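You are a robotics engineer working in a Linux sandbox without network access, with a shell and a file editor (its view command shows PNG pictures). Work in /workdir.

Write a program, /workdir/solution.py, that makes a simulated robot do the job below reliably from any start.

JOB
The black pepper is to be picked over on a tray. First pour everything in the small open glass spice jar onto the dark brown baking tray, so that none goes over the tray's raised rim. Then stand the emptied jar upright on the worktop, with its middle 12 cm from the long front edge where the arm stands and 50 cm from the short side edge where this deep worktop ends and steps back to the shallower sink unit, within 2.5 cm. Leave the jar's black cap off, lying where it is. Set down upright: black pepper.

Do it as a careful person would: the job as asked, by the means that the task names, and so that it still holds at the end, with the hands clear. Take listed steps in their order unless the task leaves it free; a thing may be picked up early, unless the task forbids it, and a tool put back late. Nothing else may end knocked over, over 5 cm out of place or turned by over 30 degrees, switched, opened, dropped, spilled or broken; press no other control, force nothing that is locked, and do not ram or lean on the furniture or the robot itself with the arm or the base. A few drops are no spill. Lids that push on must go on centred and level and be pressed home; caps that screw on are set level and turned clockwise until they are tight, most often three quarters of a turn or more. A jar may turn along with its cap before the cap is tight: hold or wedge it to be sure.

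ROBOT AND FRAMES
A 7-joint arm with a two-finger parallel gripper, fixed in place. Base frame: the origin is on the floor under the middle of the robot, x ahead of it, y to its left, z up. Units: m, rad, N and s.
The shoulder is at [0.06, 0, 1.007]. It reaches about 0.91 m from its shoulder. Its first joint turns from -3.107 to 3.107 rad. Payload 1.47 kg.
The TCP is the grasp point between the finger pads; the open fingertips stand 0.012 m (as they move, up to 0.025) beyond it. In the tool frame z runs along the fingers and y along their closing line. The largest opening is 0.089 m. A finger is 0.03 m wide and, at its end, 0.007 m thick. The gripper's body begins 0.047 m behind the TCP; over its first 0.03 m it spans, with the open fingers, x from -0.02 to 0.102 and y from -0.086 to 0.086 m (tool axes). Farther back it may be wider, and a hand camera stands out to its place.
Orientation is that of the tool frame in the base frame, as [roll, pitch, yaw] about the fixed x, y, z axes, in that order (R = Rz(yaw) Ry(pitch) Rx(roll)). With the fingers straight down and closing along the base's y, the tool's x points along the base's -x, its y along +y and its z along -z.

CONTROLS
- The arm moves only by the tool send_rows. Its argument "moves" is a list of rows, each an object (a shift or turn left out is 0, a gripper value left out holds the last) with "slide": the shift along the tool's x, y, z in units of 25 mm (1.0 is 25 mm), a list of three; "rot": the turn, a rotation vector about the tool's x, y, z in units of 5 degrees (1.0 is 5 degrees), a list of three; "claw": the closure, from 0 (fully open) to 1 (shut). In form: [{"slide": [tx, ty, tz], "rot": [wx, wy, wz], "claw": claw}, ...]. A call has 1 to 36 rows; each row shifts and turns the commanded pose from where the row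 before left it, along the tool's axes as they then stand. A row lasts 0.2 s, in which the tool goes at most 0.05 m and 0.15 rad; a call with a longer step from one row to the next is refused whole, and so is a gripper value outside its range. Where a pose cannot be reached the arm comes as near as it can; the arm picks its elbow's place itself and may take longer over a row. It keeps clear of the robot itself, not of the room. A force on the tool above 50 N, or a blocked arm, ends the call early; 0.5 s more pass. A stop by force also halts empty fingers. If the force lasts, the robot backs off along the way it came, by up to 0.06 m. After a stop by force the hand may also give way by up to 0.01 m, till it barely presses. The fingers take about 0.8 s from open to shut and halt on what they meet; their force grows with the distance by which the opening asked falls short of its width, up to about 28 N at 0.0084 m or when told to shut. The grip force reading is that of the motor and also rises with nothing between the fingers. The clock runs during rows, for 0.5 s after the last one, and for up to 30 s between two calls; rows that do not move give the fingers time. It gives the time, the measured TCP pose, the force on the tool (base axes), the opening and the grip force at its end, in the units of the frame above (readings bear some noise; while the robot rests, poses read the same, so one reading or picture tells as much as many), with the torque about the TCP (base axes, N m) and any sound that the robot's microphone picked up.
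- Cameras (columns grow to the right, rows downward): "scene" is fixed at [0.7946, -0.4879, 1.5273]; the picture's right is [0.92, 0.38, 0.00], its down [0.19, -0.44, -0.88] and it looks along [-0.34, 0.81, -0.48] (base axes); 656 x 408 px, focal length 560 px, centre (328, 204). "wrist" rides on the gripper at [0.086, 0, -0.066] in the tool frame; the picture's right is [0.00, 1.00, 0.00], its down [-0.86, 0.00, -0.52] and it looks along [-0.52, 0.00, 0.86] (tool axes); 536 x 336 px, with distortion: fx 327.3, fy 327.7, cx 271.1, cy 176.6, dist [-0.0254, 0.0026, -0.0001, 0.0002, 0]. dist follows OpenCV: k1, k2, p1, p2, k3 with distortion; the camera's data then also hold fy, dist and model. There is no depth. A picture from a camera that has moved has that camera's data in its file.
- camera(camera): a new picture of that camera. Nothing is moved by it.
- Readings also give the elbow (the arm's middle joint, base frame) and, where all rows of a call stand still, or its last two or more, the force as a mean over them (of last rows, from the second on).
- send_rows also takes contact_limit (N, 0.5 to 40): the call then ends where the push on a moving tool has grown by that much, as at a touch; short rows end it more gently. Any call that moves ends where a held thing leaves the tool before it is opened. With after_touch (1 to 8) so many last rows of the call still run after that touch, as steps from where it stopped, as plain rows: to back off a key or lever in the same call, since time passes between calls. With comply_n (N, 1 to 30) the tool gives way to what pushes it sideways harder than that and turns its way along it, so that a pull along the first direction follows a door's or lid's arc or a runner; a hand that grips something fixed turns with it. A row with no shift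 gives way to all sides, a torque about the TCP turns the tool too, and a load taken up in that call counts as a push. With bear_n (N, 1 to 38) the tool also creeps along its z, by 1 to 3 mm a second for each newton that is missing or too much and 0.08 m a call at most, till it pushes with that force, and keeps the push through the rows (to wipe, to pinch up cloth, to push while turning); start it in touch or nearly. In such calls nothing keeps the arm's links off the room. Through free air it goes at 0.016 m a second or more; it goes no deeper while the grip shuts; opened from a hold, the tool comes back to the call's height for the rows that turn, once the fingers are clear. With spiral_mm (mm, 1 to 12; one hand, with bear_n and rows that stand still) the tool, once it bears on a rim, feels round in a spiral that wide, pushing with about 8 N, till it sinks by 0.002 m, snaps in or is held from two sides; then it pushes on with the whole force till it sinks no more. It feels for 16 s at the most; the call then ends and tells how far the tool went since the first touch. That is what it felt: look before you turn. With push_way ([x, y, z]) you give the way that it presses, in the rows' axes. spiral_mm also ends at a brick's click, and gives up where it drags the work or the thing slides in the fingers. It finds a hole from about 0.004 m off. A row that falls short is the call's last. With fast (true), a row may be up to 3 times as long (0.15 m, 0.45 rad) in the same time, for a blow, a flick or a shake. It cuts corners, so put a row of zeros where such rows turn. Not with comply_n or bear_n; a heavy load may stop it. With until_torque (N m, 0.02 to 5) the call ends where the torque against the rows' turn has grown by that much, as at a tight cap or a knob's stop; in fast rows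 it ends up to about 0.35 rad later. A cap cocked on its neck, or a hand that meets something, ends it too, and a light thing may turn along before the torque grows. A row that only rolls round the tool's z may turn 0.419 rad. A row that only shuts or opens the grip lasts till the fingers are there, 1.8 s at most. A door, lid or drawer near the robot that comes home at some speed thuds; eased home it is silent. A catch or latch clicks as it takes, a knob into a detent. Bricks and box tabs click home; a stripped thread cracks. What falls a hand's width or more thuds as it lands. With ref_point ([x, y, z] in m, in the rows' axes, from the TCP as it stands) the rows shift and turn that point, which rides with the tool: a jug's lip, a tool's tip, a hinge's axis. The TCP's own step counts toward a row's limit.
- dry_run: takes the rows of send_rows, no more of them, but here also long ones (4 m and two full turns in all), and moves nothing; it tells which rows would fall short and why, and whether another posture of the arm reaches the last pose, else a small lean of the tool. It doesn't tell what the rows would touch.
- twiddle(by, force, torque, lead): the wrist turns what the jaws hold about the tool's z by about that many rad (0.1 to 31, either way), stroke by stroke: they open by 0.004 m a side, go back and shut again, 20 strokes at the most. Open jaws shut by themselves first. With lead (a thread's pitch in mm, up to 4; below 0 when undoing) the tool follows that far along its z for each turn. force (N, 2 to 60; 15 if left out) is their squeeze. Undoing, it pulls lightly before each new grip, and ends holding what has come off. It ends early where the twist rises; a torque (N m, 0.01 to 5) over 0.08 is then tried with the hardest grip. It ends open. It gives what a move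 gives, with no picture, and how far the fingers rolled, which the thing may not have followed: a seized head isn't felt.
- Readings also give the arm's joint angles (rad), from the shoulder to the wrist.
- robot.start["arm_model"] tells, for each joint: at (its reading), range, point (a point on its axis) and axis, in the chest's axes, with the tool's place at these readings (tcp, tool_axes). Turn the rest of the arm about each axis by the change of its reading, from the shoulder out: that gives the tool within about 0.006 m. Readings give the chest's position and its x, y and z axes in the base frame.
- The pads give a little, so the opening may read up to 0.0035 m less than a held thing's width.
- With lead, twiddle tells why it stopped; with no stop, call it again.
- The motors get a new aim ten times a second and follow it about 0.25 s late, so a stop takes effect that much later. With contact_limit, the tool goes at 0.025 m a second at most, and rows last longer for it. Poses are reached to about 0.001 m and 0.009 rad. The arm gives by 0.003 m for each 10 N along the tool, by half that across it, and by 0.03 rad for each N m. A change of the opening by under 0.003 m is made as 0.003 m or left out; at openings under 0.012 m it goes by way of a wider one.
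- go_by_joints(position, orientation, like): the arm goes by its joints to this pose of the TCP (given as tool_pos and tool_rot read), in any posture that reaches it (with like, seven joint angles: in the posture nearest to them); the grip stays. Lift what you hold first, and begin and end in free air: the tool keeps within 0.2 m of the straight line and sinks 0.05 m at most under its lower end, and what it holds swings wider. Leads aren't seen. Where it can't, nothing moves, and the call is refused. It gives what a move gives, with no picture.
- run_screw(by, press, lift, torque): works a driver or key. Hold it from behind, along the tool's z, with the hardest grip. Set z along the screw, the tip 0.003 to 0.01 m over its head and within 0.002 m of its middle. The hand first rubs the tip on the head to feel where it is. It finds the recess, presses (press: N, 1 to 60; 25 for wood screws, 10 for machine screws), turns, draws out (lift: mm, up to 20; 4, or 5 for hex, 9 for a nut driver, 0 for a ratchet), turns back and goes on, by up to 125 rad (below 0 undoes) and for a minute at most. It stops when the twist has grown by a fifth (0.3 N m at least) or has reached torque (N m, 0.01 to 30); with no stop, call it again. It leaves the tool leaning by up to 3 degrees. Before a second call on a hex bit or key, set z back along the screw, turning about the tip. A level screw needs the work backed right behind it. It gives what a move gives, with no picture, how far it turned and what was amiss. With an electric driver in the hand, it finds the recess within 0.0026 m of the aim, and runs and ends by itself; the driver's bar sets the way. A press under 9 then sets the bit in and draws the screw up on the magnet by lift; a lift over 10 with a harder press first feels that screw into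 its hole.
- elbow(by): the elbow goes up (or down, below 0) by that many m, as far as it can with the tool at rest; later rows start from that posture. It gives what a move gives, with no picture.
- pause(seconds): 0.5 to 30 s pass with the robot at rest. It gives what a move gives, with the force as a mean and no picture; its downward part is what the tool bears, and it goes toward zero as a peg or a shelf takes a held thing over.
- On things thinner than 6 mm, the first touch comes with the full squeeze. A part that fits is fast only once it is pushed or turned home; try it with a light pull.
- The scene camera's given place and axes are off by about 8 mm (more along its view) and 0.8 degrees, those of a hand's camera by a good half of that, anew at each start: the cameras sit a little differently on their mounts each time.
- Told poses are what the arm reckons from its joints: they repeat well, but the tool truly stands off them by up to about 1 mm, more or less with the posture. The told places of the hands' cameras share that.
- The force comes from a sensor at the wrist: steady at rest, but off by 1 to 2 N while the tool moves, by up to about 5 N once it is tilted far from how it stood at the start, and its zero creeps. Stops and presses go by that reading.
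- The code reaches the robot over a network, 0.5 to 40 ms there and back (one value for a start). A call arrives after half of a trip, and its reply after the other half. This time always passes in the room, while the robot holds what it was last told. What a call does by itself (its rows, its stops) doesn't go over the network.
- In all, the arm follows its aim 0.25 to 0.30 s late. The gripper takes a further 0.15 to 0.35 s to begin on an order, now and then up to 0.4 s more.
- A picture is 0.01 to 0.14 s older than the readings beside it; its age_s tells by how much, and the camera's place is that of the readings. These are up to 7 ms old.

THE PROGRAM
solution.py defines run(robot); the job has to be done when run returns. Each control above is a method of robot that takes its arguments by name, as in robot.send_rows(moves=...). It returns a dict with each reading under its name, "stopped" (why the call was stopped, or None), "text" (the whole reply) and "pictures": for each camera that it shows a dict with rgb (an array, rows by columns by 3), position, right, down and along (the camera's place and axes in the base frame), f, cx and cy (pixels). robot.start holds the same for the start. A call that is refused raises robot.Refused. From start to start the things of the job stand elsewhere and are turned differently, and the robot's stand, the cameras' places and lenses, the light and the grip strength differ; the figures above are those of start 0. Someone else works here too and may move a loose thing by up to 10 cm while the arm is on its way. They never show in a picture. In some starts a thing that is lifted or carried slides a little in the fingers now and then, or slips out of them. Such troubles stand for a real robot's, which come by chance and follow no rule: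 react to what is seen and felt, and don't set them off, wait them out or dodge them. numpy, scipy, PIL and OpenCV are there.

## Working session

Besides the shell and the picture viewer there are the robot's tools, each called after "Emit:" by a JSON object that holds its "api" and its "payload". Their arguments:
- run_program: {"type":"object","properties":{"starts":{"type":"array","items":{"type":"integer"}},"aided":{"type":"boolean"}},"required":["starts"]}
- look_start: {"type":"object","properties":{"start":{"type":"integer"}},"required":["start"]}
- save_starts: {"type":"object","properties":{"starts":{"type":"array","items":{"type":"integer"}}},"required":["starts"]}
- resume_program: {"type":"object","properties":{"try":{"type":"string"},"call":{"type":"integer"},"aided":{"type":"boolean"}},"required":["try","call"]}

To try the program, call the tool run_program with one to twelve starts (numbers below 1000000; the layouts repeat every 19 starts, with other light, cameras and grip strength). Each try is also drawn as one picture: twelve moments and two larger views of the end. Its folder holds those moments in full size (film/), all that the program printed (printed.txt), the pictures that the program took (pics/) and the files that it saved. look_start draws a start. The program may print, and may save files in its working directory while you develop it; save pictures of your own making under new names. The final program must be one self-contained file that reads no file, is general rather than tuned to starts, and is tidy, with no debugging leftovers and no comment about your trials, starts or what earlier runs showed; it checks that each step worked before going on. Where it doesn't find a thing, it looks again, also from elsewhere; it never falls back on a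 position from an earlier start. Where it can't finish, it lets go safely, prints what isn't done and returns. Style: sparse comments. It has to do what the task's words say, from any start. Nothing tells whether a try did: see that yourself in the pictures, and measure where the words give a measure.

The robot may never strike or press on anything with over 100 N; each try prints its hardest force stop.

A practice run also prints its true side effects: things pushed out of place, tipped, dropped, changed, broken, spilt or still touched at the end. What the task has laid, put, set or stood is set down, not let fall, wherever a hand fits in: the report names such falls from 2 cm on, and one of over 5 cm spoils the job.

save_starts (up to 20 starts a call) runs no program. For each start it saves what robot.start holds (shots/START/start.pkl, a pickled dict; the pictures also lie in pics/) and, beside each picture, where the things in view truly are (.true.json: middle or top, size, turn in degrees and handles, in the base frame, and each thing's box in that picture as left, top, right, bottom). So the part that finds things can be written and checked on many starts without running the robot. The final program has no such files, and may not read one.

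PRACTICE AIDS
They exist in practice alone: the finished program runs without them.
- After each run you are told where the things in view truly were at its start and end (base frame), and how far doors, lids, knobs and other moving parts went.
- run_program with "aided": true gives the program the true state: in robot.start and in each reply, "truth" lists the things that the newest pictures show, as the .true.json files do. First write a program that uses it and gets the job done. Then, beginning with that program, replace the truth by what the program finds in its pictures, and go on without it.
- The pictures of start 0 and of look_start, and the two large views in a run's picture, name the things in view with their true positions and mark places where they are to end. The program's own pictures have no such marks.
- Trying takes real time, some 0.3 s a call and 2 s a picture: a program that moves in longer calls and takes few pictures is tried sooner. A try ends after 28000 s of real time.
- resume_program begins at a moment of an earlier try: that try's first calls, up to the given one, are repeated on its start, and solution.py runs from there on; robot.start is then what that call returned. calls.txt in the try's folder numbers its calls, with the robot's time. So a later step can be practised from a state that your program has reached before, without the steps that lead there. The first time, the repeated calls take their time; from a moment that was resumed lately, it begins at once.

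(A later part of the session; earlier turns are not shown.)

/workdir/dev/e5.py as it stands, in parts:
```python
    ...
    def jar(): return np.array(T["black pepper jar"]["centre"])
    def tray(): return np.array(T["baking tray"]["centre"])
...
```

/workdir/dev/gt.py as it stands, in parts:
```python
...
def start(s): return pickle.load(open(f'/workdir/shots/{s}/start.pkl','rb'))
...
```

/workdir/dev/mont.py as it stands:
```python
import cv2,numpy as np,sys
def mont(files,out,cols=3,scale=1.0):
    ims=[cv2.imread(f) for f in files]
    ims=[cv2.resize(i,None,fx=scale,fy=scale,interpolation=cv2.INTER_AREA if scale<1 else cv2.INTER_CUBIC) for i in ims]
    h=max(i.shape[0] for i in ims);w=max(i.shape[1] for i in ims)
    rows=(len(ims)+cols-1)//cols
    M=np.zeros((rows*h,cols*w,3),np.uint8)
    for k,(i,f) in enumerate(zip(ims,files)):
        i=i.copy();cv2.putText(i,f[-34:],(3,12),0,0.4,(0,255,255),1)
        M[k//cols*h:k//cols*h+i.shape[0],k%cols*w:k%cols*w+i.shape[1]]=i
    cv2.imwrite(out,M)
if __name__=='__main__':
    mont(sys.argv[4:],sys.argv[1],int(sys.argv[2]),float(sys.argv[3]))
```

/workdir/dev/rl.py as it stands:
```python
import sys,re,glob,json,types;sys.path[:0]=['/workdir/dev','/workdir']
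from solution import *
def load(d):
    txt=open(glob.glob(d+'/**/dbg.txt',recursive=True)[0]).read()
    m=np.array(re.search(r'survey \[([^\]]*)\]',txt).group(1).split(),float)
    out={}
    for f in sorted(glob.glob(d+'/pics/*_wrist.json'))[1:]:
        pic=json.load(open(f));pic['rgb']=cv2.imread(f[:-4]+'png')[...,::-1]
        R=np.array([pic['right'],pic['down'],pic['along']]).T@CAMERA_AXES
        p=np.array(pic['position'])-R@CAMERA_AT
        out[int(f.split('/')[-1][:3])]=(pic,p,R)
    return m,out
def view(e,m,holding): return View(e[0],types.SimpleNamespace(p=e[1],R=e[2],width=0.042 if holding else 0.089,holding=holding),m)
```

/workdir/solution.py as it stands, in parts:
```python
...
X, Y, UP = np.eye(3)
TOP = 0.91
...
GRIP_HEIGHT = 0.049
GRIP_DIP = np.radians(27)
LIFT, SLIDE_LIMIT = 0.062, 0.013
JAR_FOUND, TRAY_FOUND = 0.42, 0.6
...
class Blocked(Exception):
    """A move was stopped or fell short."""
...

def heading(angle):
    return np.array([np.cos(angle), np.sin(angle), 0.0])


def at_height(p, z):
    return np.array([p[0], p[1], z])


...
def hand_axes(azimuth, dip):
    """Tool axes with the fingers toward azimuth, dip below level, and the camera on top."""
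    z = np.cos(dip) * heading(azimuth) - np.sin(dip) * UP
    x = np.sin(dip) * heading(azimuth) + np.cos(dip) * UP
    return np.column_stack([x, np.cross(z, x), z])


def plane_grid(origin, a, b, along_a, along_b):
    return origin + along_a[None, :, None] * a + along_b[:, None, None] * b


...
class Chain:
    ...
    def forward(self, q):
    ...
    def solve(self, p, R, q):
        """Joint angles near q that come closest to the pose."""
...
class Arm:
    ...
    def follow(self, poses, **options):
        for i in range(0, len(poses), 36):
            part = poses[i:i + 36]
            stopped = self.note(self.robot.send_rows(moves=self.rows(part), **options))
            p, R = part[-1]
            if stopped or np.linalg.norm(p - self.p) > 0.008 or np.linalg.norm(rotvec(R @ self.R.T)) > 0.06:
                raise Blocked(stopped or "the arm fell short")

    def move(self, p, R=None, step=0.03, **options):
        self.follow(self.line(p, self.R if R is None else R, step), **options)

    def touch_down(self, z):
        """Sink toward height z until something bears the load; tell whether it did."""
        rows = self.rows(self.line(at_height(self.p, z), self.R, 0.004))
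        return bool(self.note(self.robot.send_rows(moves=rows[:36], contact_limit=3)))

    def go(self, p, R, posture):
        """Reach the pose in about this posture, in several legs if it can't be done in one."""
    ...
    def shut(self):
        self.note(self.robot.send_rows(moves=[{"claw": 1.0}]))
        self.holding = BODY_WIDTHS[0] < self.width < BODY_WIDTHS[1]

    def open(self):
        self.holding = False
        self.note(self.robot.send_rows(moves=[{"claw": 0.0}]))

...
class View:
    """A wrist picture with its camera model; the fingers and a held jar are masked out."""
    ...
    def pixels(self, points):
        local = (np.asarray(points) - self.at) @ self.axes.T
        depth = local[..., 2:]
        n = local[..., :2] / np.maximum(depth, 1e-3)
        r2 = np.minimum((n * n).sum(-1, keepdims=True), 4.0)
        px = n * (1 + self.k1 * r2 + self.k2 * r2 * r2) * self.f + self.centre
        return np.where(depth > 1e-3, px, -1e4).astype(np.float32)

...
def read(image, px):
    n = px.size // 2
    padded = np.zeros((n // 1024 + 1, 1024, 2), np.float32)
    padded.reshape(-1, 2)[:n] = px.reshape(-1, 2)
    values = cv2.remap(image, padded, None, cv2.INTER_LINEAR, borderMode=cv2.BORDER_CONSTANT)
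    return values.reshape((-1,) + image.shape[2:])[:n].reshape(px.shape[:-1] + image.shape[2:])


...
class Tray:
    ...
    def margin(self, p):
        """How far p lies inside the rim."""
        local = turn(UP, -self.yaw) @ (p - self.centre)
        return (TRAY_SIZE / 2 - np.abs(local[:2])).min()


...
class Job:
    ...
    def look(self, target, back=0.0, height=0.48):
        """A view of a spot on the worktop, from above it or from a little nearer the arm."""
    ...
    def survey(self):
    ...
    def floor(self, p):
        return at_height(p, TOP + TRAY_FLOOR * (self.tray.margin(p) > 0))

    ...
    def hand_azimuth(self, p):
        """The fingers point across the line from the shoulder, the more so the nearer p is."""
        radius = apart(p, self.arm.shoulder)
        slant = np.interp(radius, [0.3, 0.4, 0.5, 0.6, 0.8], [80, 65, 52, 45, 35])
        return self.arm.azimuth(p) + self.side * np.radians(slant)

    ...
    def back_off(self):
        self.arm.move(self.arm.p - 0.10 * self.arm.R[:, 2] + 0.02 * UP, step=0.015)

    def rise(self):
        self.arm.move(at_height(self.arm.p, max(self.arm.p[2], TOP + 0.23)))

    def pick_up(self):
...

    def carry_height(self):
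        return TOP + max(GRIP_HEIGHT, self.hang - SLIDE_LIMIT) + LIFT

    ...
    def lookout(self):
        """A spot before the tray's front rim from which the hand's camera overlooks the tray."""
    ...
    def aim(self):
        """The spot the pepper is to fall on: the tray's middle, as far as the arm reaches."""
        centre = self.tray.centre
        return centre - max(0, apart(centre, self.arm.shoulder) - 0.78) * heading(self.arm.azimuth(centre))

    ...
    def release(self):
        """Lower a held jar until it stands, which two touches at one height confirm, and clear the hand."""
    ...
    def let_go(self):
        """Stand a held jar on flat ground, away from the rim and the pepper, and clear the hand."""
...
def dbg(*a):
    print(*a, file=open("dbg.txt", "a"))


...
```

Emit:
{"api": "run_program", "payload": {"starts": [72,75,80,81], "aided": true}}

```text
start 72: the program ran to its end; ended at 85 s after 71 calls; force stops 0; side effects: spice tipped; picture: runs/014_start72/film.png
truly, at the start (base frame, m): black pepper jar middle [0.396, 0.199, 0.96], turned -68.0 degrees; baking tray middle [0.661, 0.392, 0.922], turned -136.0 degrees; front ledge top [0.912, -0.219, 0.91], turned -45.0 degrees
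truly, at the end (base frame, m): black pepper jar middle [0.484, 0.155, 0.932], turned -149.0 degrees; baking tray middle [0.661, 0.392, 0.922], turned -136.0 degrees; lid middle [0.262, 0.445, 0.919], turned -45.0 degrees
truly, parts that move: top pan unit pan drawer slides from 0 (shut) to 475 (open) mm: 0 at the start, 0 to 0 on the way, 0 at the end; oven mode dial turns from 0 (shut) to 270 (open) degrees: 0 at the start, 0 to 0 on the way, 0 at the end
Stopped: the jar wasn't found standing.
Not done: the pepper wasn't seen poured out on the tray.
Not done: the jar wasn't seen standing at its spot.

start 75: the program ran to its end; ended at 122 s after 61 calls; force stops 0; side effects: none; picture: runs/014_start75/film.png
truly, at the start (base frame, m): black pepper jar middle [0.546, 0.043, 0.96], turned 35.0 degrees; baking tray middle [0.709, 0.414, 0.922], turned -136.0 degrees; front ledge top [0.948, -0.254, 0.91], turned -45.0 degrees
truly, at the end (base frame, m): black pepper jar middle [0.446, 0.217, 0.96], turned 65.0 degrees; baking tray middle [0.709, 0.414, 0.922], turned -136.0 degrees; lid middle [0.297, 0.41, 0.919], turned -45.0 degrees; top pan unit pan drawer middle [0.48, 0.355, 0.784], slid to 0.0 (shut 0.0, open 0.475)
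truly, parts that move: oven mode dial turns from 0 (shut) to 270 (open) degrees: 0 at the start, 0 to 0 on the way, 0 at the end; top pan unit pan drawer slides from 0 (shut) to 475 (open) mm: 0 at the start, 0 to 0 on the way, 0 at the end; middle pan unit pan drawer slides from 0 (shut) to 475 (open) mm: 0 at the start, 0 to 0 on the way, 0 at the end

start 80: the program ran to its end; ended at 123 s after 61 calls; force stops 0; side effects: none; picture: runs/014_start80/film.png
truly, at the start (base frame, m): black pepper jar middle [0.303, -0.325, 0.96], turned -146.0 degrees; baking tray middle [0.594, -0.478, 0.922], turned -135.0 degrees; front ledge top [-0.113, -0.735, 0.91], turned -135.0 degrees; lid middle [0.552, -0.085, 0.919], turned -135.0 degrees
truly, at the end (base frame, m): black pepper jar middle [0.357, -0.239, 0.96], turned -122.0 degrees; baking tray middle [0.594, -0.478, 0.922], turned -135.0 degrees; front ledge top [-0.113, -0.735, 0.91], turned -135.0 degrees; lid middle [0.552, -0.085, 0.919], turned -135.0 degrees; top pan unit pan drawer middle [0.496, -0.268, 0.784], slid to 0.0 (shut 0.0, open 0.475)
truly, parts that move: top pan unit pan drawer slides from 0 (shut) to 475 (open) mm: 0 at the start, 0 to 0 on the way, 0 at the end; oven mode dial turns from 0 (shut) to 270 (open) degrees: 0 at the start, 0 to 0 on the way, 0 at the end; middle pan unit pan drawer slides from 0 (shut) to 475 (open) mm: 0 at the start, 0 to 0 on the way, 0 at the end

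start 81: the program ran to its end; ended at 124 s after 61 calls; force stops 0; side effects: none; picture: runs/014_start81/film.png
truly, at the start (base frame, m): black pepper jar middle [0.276, -0.469, 0.96], turned -83.0 degrees; baking tray middle [0.48, -0.551, 0.922], turned 137.0 degrees
truly, at the end (base frame, m): black pepper jar middle [0.288, -0.307, 0.96], turned -88.0 degrees; baking tray middle [0.48, -0.551, 0.922], turned 137.0 degrees; lid middle [0.481, -0.155, 0.919], turned -135.0 degrees; top pan unit pan drawer middle [0.425, -0.339, 0.784], slid to 0.0 (shut 0.0, open 0.475); wooden spoon middle [0.644, -0.389, 0.918], turned -43.0 degrees
truly, parts that move: top pan unit pan drawer slides from 0 (shut) to 475 (open) mm: 0 at the start, 0 to 0 on the way, 0 at the end; middle pan unit pan drawer slides from 0 (shut) to 475 (open) mm: 0 at the start, 0 to 0 on the way, 0 at the end
```

```bash
cd /workdir && cat runs/014_start72/dbg.txt; sed -n 22,45p runs/014_start72/calls.txt | tr '\n' ';'; echo; sed -n 22,36p runs/013_start72/calls.txt | tr '\n' ';'; python3 dev/mont.py dev/a.png 3 1.0 $(for s in 75 80 81; do ls runs/014_start$s/pics/*_wrist.png | tail -3 | head -1; done; for s in 75 80 81; do ls runs/014_start$s/pics/*_wrist.png | tail -2 | head -1; done)
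```

```text
survey [ 0.0019 -0.0024 -0.0013  0.006   0.0015  0.0059] goal [0.4107 0.2547 0.91  ] tray [0.661 0.397 0.91 ] 0.97 0.94 jar [0.396 0.197 0.91 ] 0.64
sight [0.3956 0.2002 0.91  ] 0.61
sight [0.3945 0.1998 0.91  ] 0.61
sight [0.3968 0.1998 0.91  ] 0.61
hang 0.077 [0.398 0.2   1.021] 0.0411
mishap the jar slid down in the fingers [0.398 0.2   1.021] 0.0411
down [0.3974 0.1995 0.9876] 0.0411
sight [0.3973 0.2024 0.91  ] 0.62
sight [0.3962 0.2027 0.91  ] 0.62
sight [0.3985 0.2013 0.91  ] 0.6
hang 0.049 [0.399 0.202 1.021] 0.0411
mishap the jar slipped out of the fingers [0.479 0.2   1.022] 0.0241
down [0.4791 0.2004 1.0222] 0.0241
sight [0.4873 0.1133 0.91  ] 0.2
search [0.362 0.089 0.91 ] 0.33
search [0.493 0.43  0.91 ] 0.31
search [0.449 0.012 0.91 ] 0.31
search [0.492 0.414 0.91 ] 0.34
search [0.256 0.446 0.91 ] 0.27
22 26.1 s send_rows;23 26.2 s camera;24 27.8 s send_rows;25 27.8 s camera;26 30.4 s send_rows;27 32.5 s send_rows;28 34.4 s send_rows;29 34.4 s camera;30 37.3 s send_rows;31 38.2 s send_rows;32 39.8 s send_rows;33 41.9 s send_rows;34 43.1 s send_rows;35 44.0 s go_by_joints;36 44.0 s camera;37 45.5 s send_rows;38 45.6 s camera;39 47.2 s send_rows;40 47.2 s camera;41 49.7 s send_rows;42 51.8 s send_rows;43 53.7 s send_rows;44 53.7 s camera;45 55.5 s send_rows;
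22 28.4 s send_rows;23 28.4 s camera;24 30.0 s send_rows;25 30.0 s camera;26 32.6 s send_rows;27 34.6 s send_rows;28 36.6 s send_rows;29 36.6 s camera;30 40.1 s send_rows;31 40.1 s camera;32 44.3 s send_rows;33 44.3 s camera;34 45.3 s send_rows;35 53.0 s send_rows;36 58.6 s send_rows;
```

View /workdir/dev/a.png

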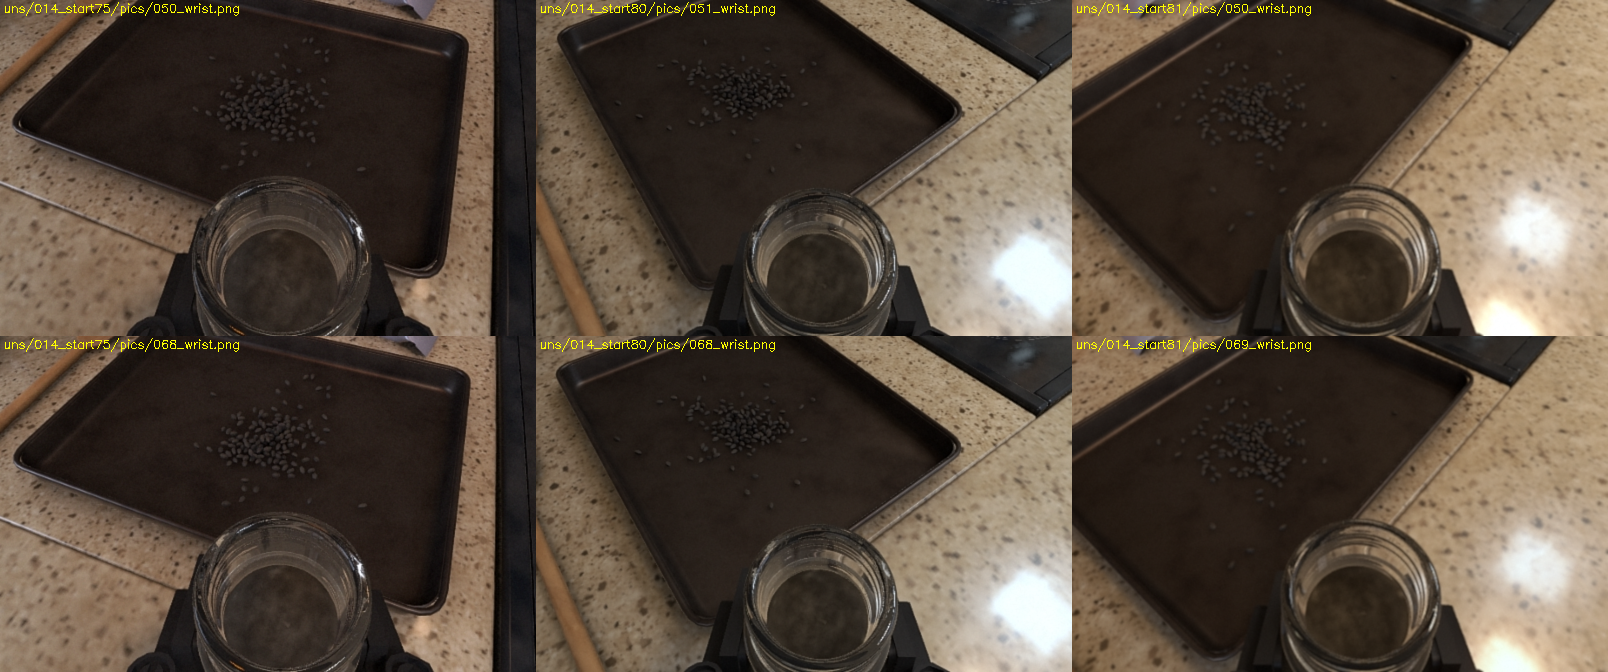

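View /workdir/runs/014_start72/film.png

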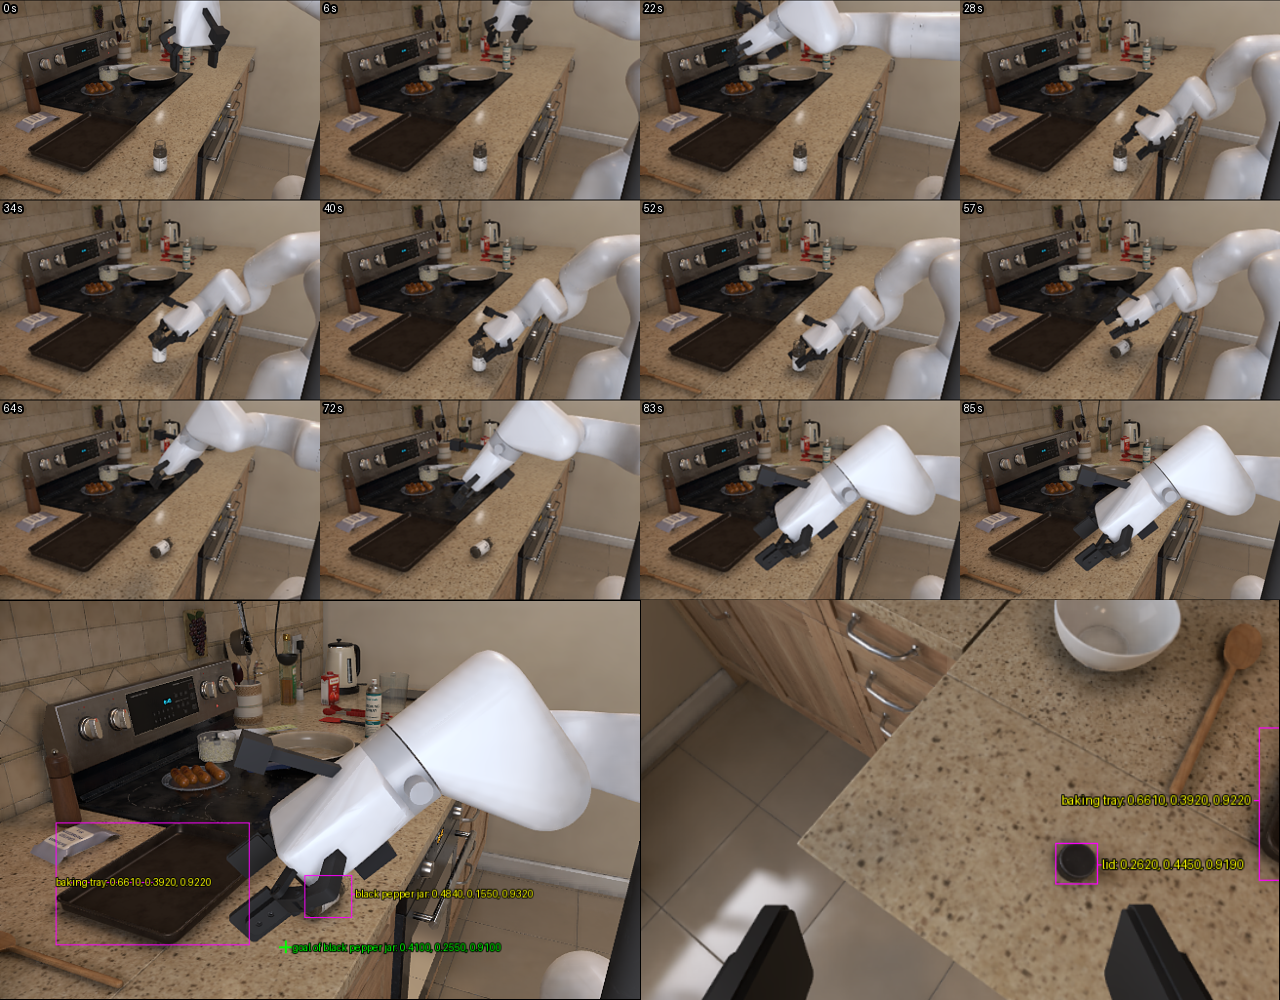

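```bash
cd /workdir && cp dev/sol_v3.py solution.py && python3 dev/mont.py dev/a.png 3 1.0 $(ls runs/014_start72/pics/*_wrist.png | tail -12 | head -9); python3 - <<'E'
import pickle
d=pickle.load(open('/workdir/shots/0/start.pkl','rb'))
print(d['arm_model']['range'])
E
cat runs/009_start39/solution.py | sed -n 1,60p | head -5; python3 -c "
import json;print([t for t in json.load(open('/workdir/shots/0/pics/000_scene.true.json'))['things'] if 'jar' in t['name']])"
```

```text
[[-3.05433, 3.05433], [-2.02458, 2.05949], [-3.05433, 3.05433], [-0.05236, 3.15905], [-3.05433, 3.05433], [-1.65806, 3.10669], [-3.05433, 3.05433]]
import numpy as np
import cv2
from scipy.spatial.transform import Rotation as Rot

UP = np.array([0.0, 0.0, 1.0])
[{'name': 'black pepper jar', 'centre': [0.655, 0.091, 0.96], 'size': [0.043, 0.043, 0.1], 'yaw': -33.0, 'tilt': 0, 'foot_top_z': [0.91, 1.01], 'box': [379, 323, 413, 395]}]
```

View /workdir/dev/a.png

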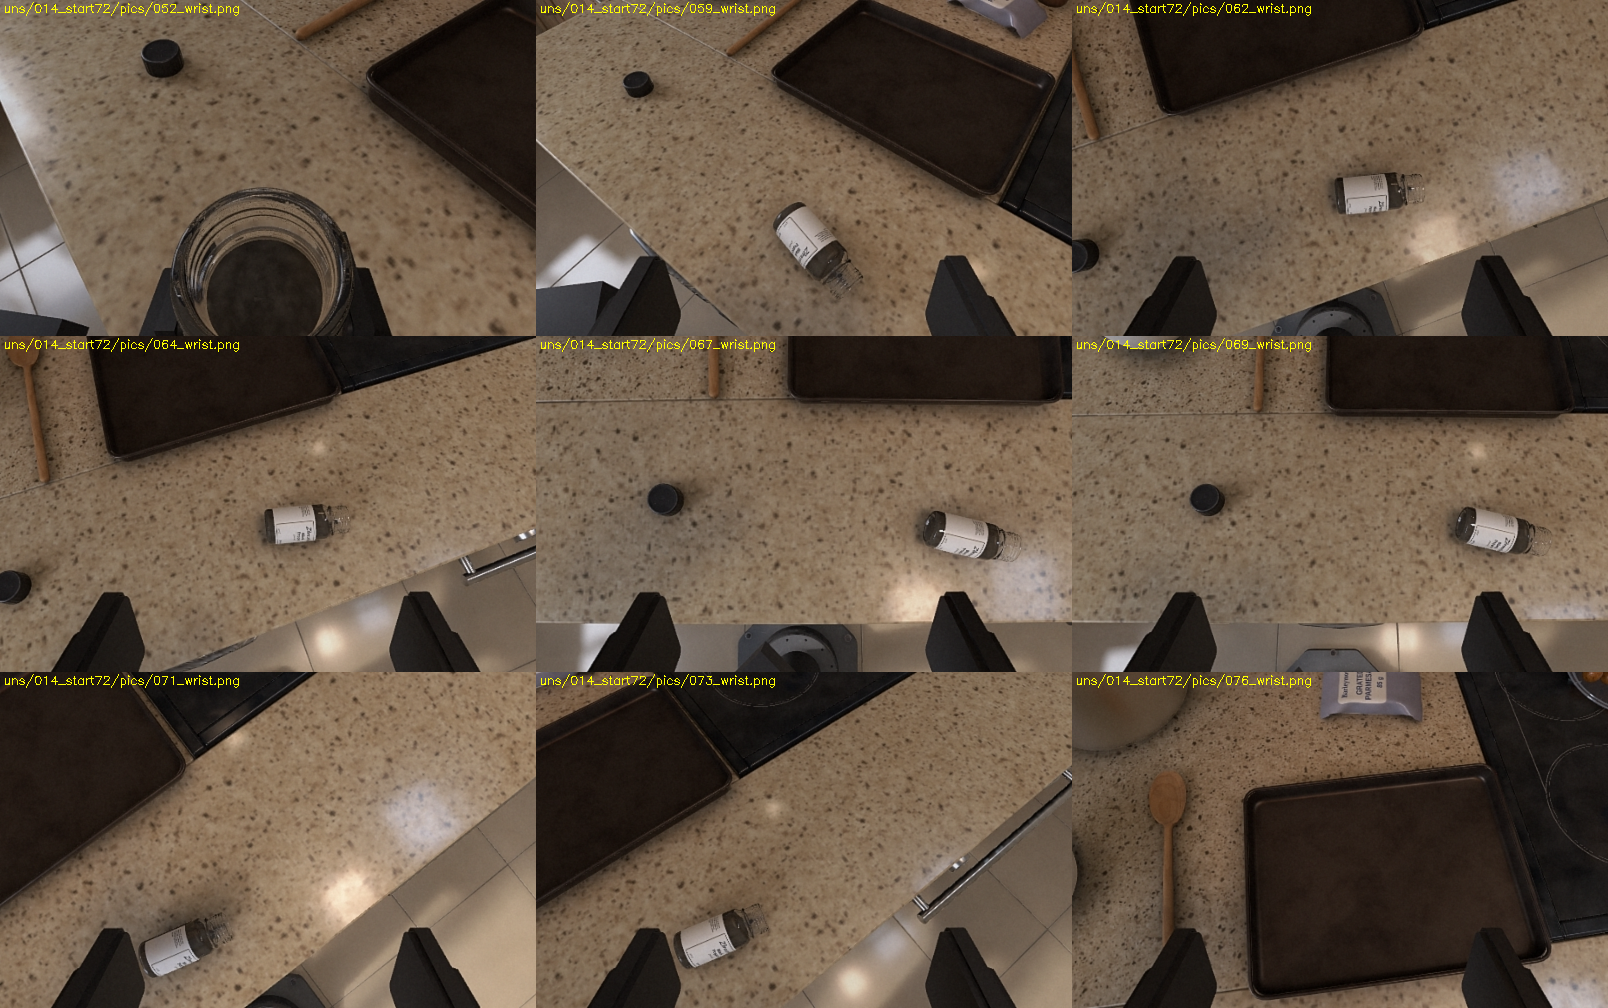

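```bash
cd /workdir && python3 - <<'E'
import pickle,sys
sys.path.insert(0,'/workdir')
from solution import *
d=pickle.load(open('/workdir/shots/0/start.pkl','rb'))
c=Chain(d)
for q7 in(0,1):
    P,R,_,_=c.forward([0,-0.3,0,1.0,0,1.3,q7]);print(P.round(2),R.round(2))
E
python3 - <<'E'
s=open('/workdir/solution.py').read()
def rep(a,b):
    global s
    assert s.count(a)==1,(s.count(a),a)
    s=s.replace(a,b)
rep("GRIP_DIP = np.radians(27)\n","GRIP_DIP, RAISING_DIP = np.radians(27), np.radians(20)\n")
rep('''def heading(angle):''','''def wrap(angle):
    return (angle + np.pi) % (2 * np.pi) - np.pi


def heading(angle):''')
rep('''    def carry_height(self):''','''    def stand_up(self, foot, azimuth):
        """Take the jar, lying with its mouth toward azimuth, from above and stand it before the tray."""
        arm = self.arm
        grip = self.floor(foot + GRIP_HEIGHT * heading(azimuth)) + 0.03 * UP
        above = at_height(grip, TOP + 0.13)
        radial = arm.azimuth(grip)
        azimuth = radial + wrap(azimuth - radial)
        upright, leaning = hand_axes(azimuth, np.pi / 2), hand_axes(azimuth, np.pi / 2 + RAISING_DIP)
        arm.go(above + 0.06 * UP, upright, [radial, -0.3, 0, 1.0, 0, 1.3, radial - azimuth])
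        arm.move(grip + 0.04 * UP, leaning)
        arm.move(grip, step=0.01, contact_limit=8)
        arm.shut()
        if not arm.holding:
            raise Blocked("the lying jar couldn't be gripped")
        arm.move(above, upright, step=0.01)
        spot = at_height(self.lookout(), above[2])
        final = self.hand_azimuth(spot)
        arm.follow([(above + t * (spot - above), hand_axes(azimuth + t * (final - azimuth), np.pi / 2))
                    for t in np.linspace(0, 1, 37)[1:]])
        arm.move(at_height(spot, TOP + GRIP_HEIGHT + LIFT), hand_axes(final, RAISING_DIP))
        self.release()

    def carry_height(self):''')
open('/workdir/solution.py','w').write(s)
open('/workdir/dev/sol_v4.py','w').write(s)
s+='''

import pickle


def run(robot):
    job = Job(robot)
    arm = job.arm
    job.survey()
    rng = np.random.default_rng(int(abs(job.jar[0]) * 1e6))
    log = []
    def truth():
        r = robot.camera(camera="wrist")
        return {t["name"]: t for t in r["truth"]}.get("black pepper jar")
    for k in range(3):
        try:
            job.pick_up()
            arm.move(at_height(arm.p, TOP + 0.13), step=0.01)
            if k == 2:
                spot = job.aim() + np.r_[rng.uniform(-0.04, 0.04, 2), 0] - 0.03 * job.inward
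            else:
                spot = job.goal + rng.uniform(-0.08, 0.25) * job.along + rng.uniform(-0.02, 0.04) * job.inward
            radial = arm.azimuth(spot)
            psi = radial + rng.uniform(-np.pi, np.pi)
            a0 = job.hand_azimuth(arm.p)
            arm.move(arm.p, hand_axes(a0, np.pi / 2))
            p0, p1 = arm.p.copy(), at_height(spot, TOP + 0.13)
            arm.follow([(p0 + t * (p1 - p0), hand_axes(a0 + t * (psi - a0), np.pi / 2)) for t in np.linspace(0, 1, 37)[1:]])
            arm.move(job.floor(spot) + 0.05 * UP, hand_axes(psi, np.pi / 2 + GRIP_DIP), step=0.01)
            arm.touch_down(job.floor(spot)[2] + 0.028)
            arm.open()
            job.back_off()
            job.rise()
            off = np.r_[rng.uniform(-0.08, 0.08, 2), 0]
            views = [job.look(spot + off, back=back, height=0.4) for back in (0.04, 0.16)]
            t = truth()
            c = np.array(t["centre"])
            views += [job.look(at_height(c, TOP), back=0.0, height=0.3)]
            t2 = truth()
            dbg("lie", k, spot.round(3), round(np.degrees(wrap(psi - radial))), round(np.degrees(wrap(psi))), t, t2["centre"])
            log.append(dict(views=[{n: getattr(v, n) for n in ("at", "axes", "f", "centre", "k1", "k2")} | {"rgb": v.rgb.astype(np.uint8), "free": v.free > 0} for v in views],
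                            truth=t2, first=t, psi=psi, spot=spot + off, tray=(job.tray.centre, job.tray.yaw)))
            pickle.dump(log, open("lying.pkl", "wb"))
            job.stand_up(np.array(t2["centre"]) - 0.05 * heading(psi), psi)
            dbg("stood", job.jar.round(3), truth())
        except (Blocked, Slipped, Stuck) as e:
            dbg("fail", k, repr(e), arm.p.round(3), arm.q.round(2), arm.width)
            job.let_go()
            break
    job.rise()
'''
open('/workdir/solution.py','w').write(s)
E
```

```text
[0.44 0.   1.58] [[ 0.42  0.    0.91]
 [ 0.   -1.    0.  ]
 [ 0.91 -0.   -0.42]]
[0.44 0.   1.58] [[ 0.23 -0.35  0.91]
 [-0.84 -0.54  0.  ]
 [ 0.49 -0.77 -0.42]]
```

```bash
cd /workdir && python3 - <<'E'
import pickle,sys
sys.path.insert(0,'/workdir')
from solution import *
d=pickle.load(open('/workdir/shots/0/start.pkl','rb'))
c=Chain(d)
for r in(0.3,0.45,0.6,0.75):
  for rel in(0,1.5,3.1):
    p=np.array([.06+r,0,1.10]);R=hand_axes(rel,np.pi/2)
    q=c.solve(p,R,[0,-0.3,0,1.0,0,1.3,-rel]);P,A,_,_=c.forward(q);print(r,rel,q.round(2),np.linalg.norm(P-p).round(4))
E
```

```text
0.3 0 [-0.   -0.59 -0.    2.19 -0.    1.54  0.  ] 0.0
0.3 1.5 [-0.   -0.59 -0.    2.19 -0.    1.54 -1.5 ] 0.0
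0.3 3.1 [ 0.17 -0.6  -0.11  2.19 -0.06  1.54 -3.02] 0.0
0.45 0 [-0.   -0.09 -0.    1.76 -0.    1.47 -0.  ] 0.0
0.45 1.5 [-0.   -0.09 -0.    1.76 -0.    1.47 -1.5 ] 0.0
0.45 3.1 [ 0.19 -0.09 -0.18  1.76 -0.02  1.47 -3.02] 0.0
0.6 0 [-0.    0.52 -0.    0.96  0.    1.67 -0.  ] 0.0003
0.6 1.5 [-0.    0.52 -0.    0.96  0.    1.67 -1.5 ] 0.0003
0.6 3.1 [-0.16  0.53  0.27  0.95 -0.14  1.68 -3.02] 0.0
0.75 0 [-0.    0.91  0.01  0.43 -0.01  1.73  0.  ] 0.0861
0.75 1.5 [-0.    0.91  0.01  0.43 -0.01  1.73 -1.5 ] 0.0861
0.75 3.1 [-0.    0.91  0.02  0.43 -0.02  1.73 -3.02] 0.0862
```

```bash
cd /workdir && sed -i 's/\[radial, -0.3, 0, 1.0, 0, 1.3, radial - azimuth\]/[radial, 0, 0, 1.6, 0, 1.5, radial - azimuth]/' solution.py dev/sol_v4.py && python3 - <<'E'
s=open('/workdir/solution.py').read()
s=s.replace('''            if k == 2:
                spot = job.aim() + np.r_[rng.uniform(-0.04, 0.04, 2), 0] - 0.03 * job.inward
            else:''','''            spot = arm.shoulder + 0.62 * heading(arm.azimuth(job.tray.centre))
            if k < 2 or job.tray.margin(spot) < 0.06:''')
open('/workdir/solution.py','w').write(s)
E
python3 -c "import solution"
```

```text
(no output)
```

Emit:
{"api": "run_program", "payload": {"starts": [3,5,9,13,14,1,7,18], "aided": true}}

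```text
start 3: the program ran to its end; ended at 253 s after 152 calls; force stops 0; side effects: none; picture: runs/015_start3/film.png
truly, at the start (base frame, m): black pepper jar middle [0.413, -0.23, 0.96], turned -135.0 degrees; baking tray middle [0.655, -0.117, 0.922], turned -100.0 degrees; front ledge top [0.39, -0.8, 0.91], turned -90.0 degrees
truly, at the end (base frame, m): black pepper jar middle [0.456, 0.004, 0.96], turned -109.0 degrees; baking tray middle [0.655, -0.117, 0.922], turned -100.0 degrees; front ledge top [0.39, -0.8, 0.91], turned -90.0 degrees; cereal bowl middle [0.68, 0.24, 0.944], turned -90.0 degrees; wooden spoon middle [0.68, 0.08, 0.918], turned 2.0 degrees
truly, parts that move: top pan unit pan drawer slides from 0 (shut) to 475 (open) mm: 0 at the start, 0 to 0 on the way, 0 at the end

start 5: the program ran to its end; ended at 244 s after 160 calls; force stops 0; side effects: none; picture: runs/015_start5/film.png
truly, at the start (base frame, m): black pepper jar middle [0.276, -0.469, 0.96], turned -83.0 degrees; baking tray middle [0.48, -0.551, 0.922], turned 137.0 degrees
truly, at the end (base frame, m): black pepper jar middle [0.428, -0.339, 0.96], turned -52.0 degrees; baking tray middle [0.48, -0.551, 0.922], turned 137.0 degrees; front ledge top [-0.184, -0.806, 0.91], turned -135.0 degrees; lid middle [0.481, -0.155, 0.919], turned -135.0 degrees; wooden spoon middle [0.644, -0.389, 0.918], turned -43.0 degrees; top pan unit pan drawer middle [0.425, -0.339, 0.784], slid to 0.0 (shut 0.0, open 0.475); cereal bowl middle [0.757, -0.276, 0.944], turned -135.0 degrees
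truly, parts that move: top pan unit pan drawer slides from 0 (shut) to 475 (open) mm: 0 at the start, 0 to 0 on the way, 0 at the end

start 9: the program crashed; ended at 204 s after 111 calls; force stops 0; side effects: spice tipped; picture: runs/015_start9/film.png
truly, at the start (base frame, m): black pepper jar middle [0.249, 0.318, 0.96], turned 3.0 degrees; baking tray middle [0.478, 0.488, 0.922], turned -129.0 degrees; lid middle [0.085, 0.552, 0.919], turned -45.0 degrees; top pan unit pan drawer middle [0.268, 0.496, 0.784], slid to 0.0 (shut 0.0, open 0.475)
truly, at the end (base frame, m): black pepper jar middle [0.462, 0.472, 0.935], turned 46.0 degrees; baking tray middle [0.478, 0.488, 0.922], turned -129.0 degrees; front ledge top [0.735, -0.113, 0.91], turned -45.0 degrees; wooden spoon middle [0.318, 0.714, 0.918], turned 47.0 degrees; bag of grated cheese middle [0.71, 0.679, 0.921]; lid middle [0.085, 0.552, 0.919], turned -45.0 degrees; cereal bowl middle [0.205, 0.827, 0.944], turned -45.0 degrees
truly, parts that move: top pan unit pan drawer slides from 0 (shut) to 475 (open) mm: 0 at the start, 0 to 0 on the way, 0 at the end
Traceback (most recent call last):
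  File "solution.py", line 906, in run
    job.rise()
    ~~~~~~~~^^
  File "solution.py", line 642, in rise
    self.arm.move(at_height(self.arm.p, max(self.arm.p[2], TOP + 0.23)))
    ~~~~~~~~~~~~~^^^^^^^^^^^^^^^^^^^^^^^^^^^^^^^^^^^^^^^^^^^^^^^^^^^^^^^
  File "solution.py", line 169, in move
    self.follow(self.line(p, self.R if R is None else R, step), **options)
    ~~~~~~~~~~~^^^^^^^^^^^^^^^^^^^^^^^^^^^^^^^^^^^^^^^^^^^^^^^^^^^^^^^^^^^
  File "solution.py", line 166, in follow
    raise Blocked(stopped or "the arm fell short")
<run_path>.Blocked: the arm fell short

start 13: the program ran to its end; ended at 87 s after 66 calls; force stops 0; side effects: spice tipped; picture: runs/015_start13/film.png
truly, at the start (base frame, m): black pepper jar middle [0.267, -0.437, 0.96], turned 90.0 degrees; baking tray middle [0.676, -0.184, 0.922], turned -69.0 degrees; front ledge top [0.39, -0.8, 0.91], turned -90.0 degrees
truly, at the end (base frame, m): black pepper jar middle [0.405, -0.288, 0.932], turned 113.0 degrees; baking tray middle [0.676, -0.184, 0.922], turned -69.0 degrees; front ledge top [0.39, -0.8, 0.91], turned -90.0 degrees
truly, parts that move: top pan unit pan drawer slides from 0 (shut) to 475 (open) mm: 0 at the start, 0 to 0 on the way, 0 at the end; oven mode dial turns from 0 (shut) to 270 (open) degrees: 0 at the start, 0 to 0 on the way, 0 at the end

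start 14: the program crashed; ended at 194 s after 110 calls; force stops 0; side effects: spice tipped; picture: runs/015_start14/film.png
truly, at the start (base frame, m): black pepper jar middle [0.198, 0.389, 0.96], turned -10.0 degrees; baking tray middle [0.546, 0.504, 0.922], turned -49.0 degrees; front ledge top [0.735, -0.113, 0.91], turned -45.0 degrees; oven mode dial middle [0.482, -0.055, 0.818], turned to 0.0 degrees (shut 0.0, open 270.0)
truly, at the end (base frame, m): black pepper jar middle [0.49, 0.445, 0.935], turned 12.0 degrees; baking tray middle [0.546, 0.504, 0.922], turned -49.0 degrees; front ledge top [0.735, -0.113, 0.91], turned -45.0 degrees; wooden spoon middle [0.318, 0.714, 0.918], turned 47.0 degrees; bag of grated cheese middle [0.71, 0.679, 0.921]; lid middle [0.085, 0.552, 0.919], turned -45.0 degrees; pepper mill middle [0.833, 0.7, 1.0], turned -45.0 degrees
truly, parts that move: oven mode dial turns from 0 (shut) to 270 (open) degrees: 0 at the start, 0 to 0 on the way, 0 at the end; top pan unit pan drawer slides from 0 (shut) to 475 (open) mm: 0 at the start, 0 to 0 on the way, 0 at the end
Traceback (most recent call last):
  File "solution.py", line 906, in run
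    job.rise()
    ~~~~~~~~^^
  File "solution.py", line 642, in rise
    self.arm.move(at_height(self.arm.p, max(self.arm.p[2], TOP + 0.23)))
    ~~~~~~~~~~~~~^^^^^^^^^^^^^^^^^^^^^^^^^^^^^^^^^^^^^^^^^^^^^^^^^^^^^^^
  File "solution.py", line 169, in move
    self.follow(self.line(p, self.R if R is None else R, step), **options)
    ~~~~~~~~~~~^^^^^^^^^^^^^^^^^^^^^^^^^^^^^^^^^^^^^^^^^^^^^^^^^^^^^^^^^^^
  File "solution.py", line 166, in follow
    raise Blocked(stopped or "the arm fell short")
<run_path>.Blocked: the arm fell short

start 1: the program crashed; ended at 60 s after 44 calls; force stops 0; side effects: spice tipped; picture: runs/015_start1/film.png
truly, at the start (base frame, m): black pepper jar middle [0.482, 0.49, 0.96], turned -155.0 degrees; baking tray middle [0.191, 0.726, 0.922], turned -88.0 degrees; lid middle [-0.13, 0.4, 0.919], turned 0.0 degrees
truly, at the end (base frame, m): black pepper jar middle [0.294, 0.384, 0.932], turned 111.0 degrees; baking tray middle [0.191, 0.726, 0.922], turned -88.0 degrees
truly, parts that move: top pan unit pan drawer slides from 0 (shut) to 475 (open) mm: 0 at the start, 0 to 0 on the way, 0 at the end
Traceback (most recent call last):
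  File "solution.py", line 906, in run
    job.rise()
    ~~~~~~~~^^
  File "solution.py", line 642, in rise
    self.arm.move(at_height(self.arm.p, max(self.arm.p[2], TOP + 0.23)))
    ~~~~~~~~~~~~~^^^^^^^^^^^^^^^^^^^^^^^^^^^^^^^^^^^^^^^^^^^^^^^^^^^^^^^
  File "solution.py", line 169, in move
    self.follow(self.line(p, self.R if R is None else R, step), **options)
    ~~~~~~~~~~~^^^^^^^^^^^^^^^^^^^^^^^^^^^^^^^^^^^^^^^^^^^^^^^^^^^^^^^^^^^
  File "solution.py", line 166, in follow
    raise Blocked(stopped or "the arm fell short")
<run_path>.Blocked: the arm fell short

start 7: the program crashed; ended at 55 s after 37 calls; force stops 0; side effects: spice tipped; picture: runs/015_start7/film.png
truly, at the start (base frame, m): black pepper jar middle [0.684, 0.054, 0.96], turned 159.0 degrees; baking tray middle [0.592, 0.537, 0.922], turned -45.0 degrees; front ledge top [0.912, -0.148, 0.91], turned -45.0 degrees
truly, at the end (base frame, m): black pepper jar middle [0.448, 0.283, 0.932], turned 137.0 degrees; baking tray middle [0.592, 0.537, 0.922], turned -45.0 degrees; lid middle [0.261, 0.516, 0.919], turned -45.0 degrees; wooden spoon middle [0.495, 0.679, 0.918], turned 47.0 degrees
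truly, parts that move: oven mode dial turns from 0 (shut) to 270 (open) degrees: 0 at the start, 0 to 0 on the way, 0 at the end
Traceback (most recent call last):
  File "solution.py", line 906, in run
    job.rise()
    ~~~~~~~~^^
  File "solution.py", line 642, in rise
    self.arm.move(at_height(self.arm.p, max(self.arm.p[2], TOP + 0.23)))
    ~~~~~~~~~~~~~^^^^^^^^^^^^^^^^^^^^^^^^^^^^^^^^^^^^^^^^^^^^^^^^^^^^^^^
  File "solution.py", line 169, in move
    self.follow(self.line(p, self.R if R is None else R, step), **options)
    ~~~~~~~~~~~^^^^^^^^^^^^^^^^^^^^^^^^^^^^^^^^^^^^^^^^^^^^^^^^^^^^^^^^^^^
  File "solution.py", line 166, in follow
    raise Blocked(stopped or "the arm fell short")
<run_path>.Blocked: the arm fell short

start 18: the program crashed; ended at 59 s after 37 calls; force stops 0; side effects: spice tipped; picture: runs/015_start18/film.png
truly, at the start (base frame, m): black pepper jar middle [0.546, 0.043, 0.96], turned 35.0 degrees; baking tray middle [0.709, 0.414, 0.922], turned -136.0 degrees; front ledge top [0.948, -0.254, 0.91], turned -45.0 degrees; lid middle [0.297, 0.41, 0.919], turned -45.0 degrees
truly, at the end (base frame, m): black pepper jar middle [0.531, 0.191, 0.932], turned -104.0 degrees; baking tray middle [0.709, 0.414, 0.922], turned -136.0 degrees; front ledge top [0.948, -0.254, 0.91], turned -45.0 degrees; lid middle [0.297, 0.41, 0.919], turned -45.0 degrees; wooden spoon middle [0.53, 0.573, 0.918], turned 47.0 degrees
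truly, parts that move: oven mode dial turns from 0 (shut) to 270 (open) degrees: 0 at the start, 0 to 0 on the way, 0 at the end; top pan unit pan drawer slides from 0 (shut) to 475 (open) mm: 0 at the start, 0 to 0 on the way, 0 at the end; middle pan unit pan drawer slides from 0 (shut) to 475 (open) mm: 0 at the start, 0 to 0 on the way, 0 at the end
Traceback (most recent call last):
  File "solution.py", line 906, in run
    job.rise()
    ~~~~~~~~^^
  File "solution.py", line 642, in rise
    self.arm.move(at_height(self.arm.p, max(self.arm.p[2], TOP + 0.23)))
    ~~~~~~~~~~~~~^^^^^^^^^^^^^^^^^^^^^^^^^^^^^^^^^^^^^^^^^^^^^^^^^^^^^^^
  File "solution.py", line 169, in move
    self.follow(self.line(p, self.R if R is None else R, step), **options)
    ~~~~~~~~~~~^^^^^^^^^^^^^^^^^^^^^^^^^^^^^^^^^^^^^^^^^^^^^^^^^^^^^^^^^^^
  File "solution.py", line 166, in follow
    raise Blocked(stopped or "the arm fell short")
<run_path>.Blocked: the arm fell short
```

```bash
cd /workdir && for d in runs/015_*; do echo $d; grep -E "^(lie|stood|fail)" $d/dbg.txt | sed -E "s/'name': 'black pepper jar', //; s/'size'[^]]*\], //; s/'box'[^]]*\]//; s/'foot_top_z'[^]]*\]//" | cut -c1-200; done; ls runs/015_start3
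```

```text
runs/015_start1
fail 0 Blocked('the arm fell short') [0.374 0.415 1.106] [ 0.82  0.84 -0.08  0.38  0.33  2.33  0.58] 0.0888
runs/015_start13
lie 0 [ 0.402 -0.289  0.91 ] -115 -155 {'centre': [0.403, -0.29, 0.932], 'yaw': 115.0, 'tilt': 90, } [0.403, -0.29, 0.932]
fail 0 Slipped('the jar slipped out of the fingers') [ 0.404 -0.29   0.99 ] [-0.73 -0.14 -0.04  2.15  0.18  1.06  1.86] 0.0096
runs/015_start14
lie 0 [0.283 0.303 0.91 ] 141 -165 {'centre': [0.282, 0.304, 0.932], 'yaw': 105.0, 'tilt': 90, } [0.282, 0.304, 0.932]
stood [0.437 0.292 0.91 ] {'centre': [0.437, 0.297, 0.96], 'yaw': -42.0, 'tilt': 0, }
lie 1 [0.253 0.368 0.91 ] -84 -21 {'centre': [0.238, 0.374, 0.932], 'yaw': -111.0, 'tilt': 90, } [0.238, 0.374, 0.932]
stood [0.438 0.292 0.91 ] {'centre': [0.437, 0.295, 0.96], 'yaw': -43.0, 'tilt': 0, }
fail 2 Blocked('the arm fell short') [0.487 0.45  0.956] [ 0.92  1.12  0.23  0.35 -0.56  2.   -0.86] 0.0887
runs/015_start18
fail 0 Blocked('the arm fell short') [0.573 0.179 1.069] [ 0.12  0.92  0.45  0.38 -0.07  2.25  0.69] 0.0884
runs/015_start3
lie 0 [ 0.358 -0.327  0.91 ] 175 128 {'centre': [0.36, -0.323, 0.932], 'yaw': 38.0, 'tilt': 90, } [0.36, -0.323, 0.932]
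stood [0.452 0.013 0.91 ] {'centre': [0.456, 0.006, 0.96], 'yaw': -100.0, 'tilt': 0, }
lie 1 [ 0.358 -0.139  0.91 ] 72 47 {'centre': [0.357, -0.137, 0.932], 'yaw': -44.0, 'tilt': 90, } [0.357, -0.137, 0.932]
stood [0.452 0.014 0.91 ] {'centre': [0.455, 0.007, 0.96], 'yaw': -109.0, 'tilt': 0, }
lie 2 [ 0.67  -0.112  0.91 ] 153 143 {'centre': [0.67, -0.112, 0.935], 'yaw': 52.0, 'tilt': 91, } [0.67, -0.112, 0.935]
stood [0.451 0.013 0.91 ] {'centre': [0.456, 0.004, 0.96], 'yaw': -109.0, 'tilt': 0, }
runs/015_start5
lie 0 [ 0.332 -0.303  0.91 ] 108 60 {'centre': [0.336, -0.304, 0.932], 'yaw': 150.0, 'tilt': 90, } [0.336, -0.304, 0.932]
stood [ 0.428 -0.332  0.91 ] {'centre': [0.428, -0.339, 0.96], 'yaw': -49.0, 'tilt': 0, }
lie 1 [ 0.221 -0.358  0.91 ] 103 37 {'centre': [0.222, -0.357, 0.932], 'yaw': 127.0, 'tilt': 90, } [0.222, -0.357, 0.932]
stood [ 0.428 -0.333  0.91 ] {'centre': [0.428, -0.341, 0.96], 'yaw': -51.0, 'tilt': 0, }
lie 2 [ 0.221 -0.361  0.91 ] -156 138 {'centre': [0.22, -0.362, 0.932], 'yaw': -132.0, 'tilt': 90, } [0.22, -0.362, 0.932]
stood [ 0.428 -0.332  0.91 ] {'centre': [0.428, -0.339, 0.96], 'yaw': -52.0, 'tilt': 0, }
runs/015_start7
fail 0 Blocked('the arm fell short') [0.478 0.315 1.07 ] [ 0.64  0.87  0.17  0.43 -0.19  2.32 -0.13] 0.0885
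runs/015_start9
lie 0 [0.383 0.242 0.91 ] 117 153 {'centre': [0.381, 0.241, 0.932], 'yaw': 63.0, 'tilt': 90, } [0.381, 0.241, 0.932]
stood [0.455 0.268 0.91 ] {'centre': [0.456, 0.276, 0.96], 'yaw': -47.0, 'tilt': 0, }
lie 1 [0.242 0.409 0.91 ] 123 -171 {'centre': [0.243, 0.408, 0.932], 'yaw': 100.0, 'tilt': 90, } [0.243, 0.408, 0.932]
stood [0.455 0.268 0.91 ] {'centre': [0.455, 0.274, 0.96], 'yaw': -46.0, 'tilt': 0, }
fail 2 Blocked('the arm fell short') [0.428 0.504 1.081] [ 1.07  0.94  0.34  0.36 -0.77  2.   -1.34] 0.0889
calls.txt
dbg.txt
film
film.png
lying.pkl
pics
printed.txt
solution.py
```

```bash
cd /workdir && cp solution.py dev/harness_lie.py && cp dev/sol_v4.py solution.py && cat > dev/ly.py <<'E'
from rl import *
import pickle
def mk(d):
    v=View.__new__(View);v.__dict__.update(d);v.rgb=d['rgb'].astype(np.float32);v.free=d['free'].astype(np.float32)
    v.light=np.log(v.rgb.mean(2)+6);return v
def samples():
    for f in sorted(glob.glob('/workdir/runs/*/lying.pkl')):
        for k,e in enumerate(pickle.load(open(f,'rb'))):
            yaw=np.radians(e['truth']['yaw']);psi=max((yaw+np.pi/2,yaw-np.pi/2),key=lambda a:np.cos(a-e['psi']))
            yield f.split('/')[-2]+'.%d'%k,[mk(v) for v in e['views']],np.array(e['truth']['centre']),psi,e
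if __name__=='__main__':
    tiles=[]
    for n,V,c,psi,e in samples():
        a=heading(psi);b=np.cross(UP,a)
        g=plane_grid(c,a,b,np.arange(-0.08,0.08,0.0006),np.arange(-0.045,0.045,0.0006))
        row=[read(v.rgb,v.pixels(g)) for v in(V[0],V[2])]
        for r in row:
            for h in range(0,11): r[:8 if h%5==0 else 4,int((0.03+h*0.01)/0.0006)]=(0,255,0)
        tiles.append(np.hstack(row))
    while len(tiles)%3: tiles.append(0*tiles[0])
    cv2.imwrite('/workdir/dev/a.png',np.vstack([np.hstack(tiles[i:i+3]) for i in range(0,len(tiles),3)])[...,::-1])
E
cd dev && python3 ly.py
```

```text
[ WARN:0@0.356] global loadsave.cpp:1063 imwrite_ Unsupported depth image for selected encoder is fallbacked to CV_8U.
```

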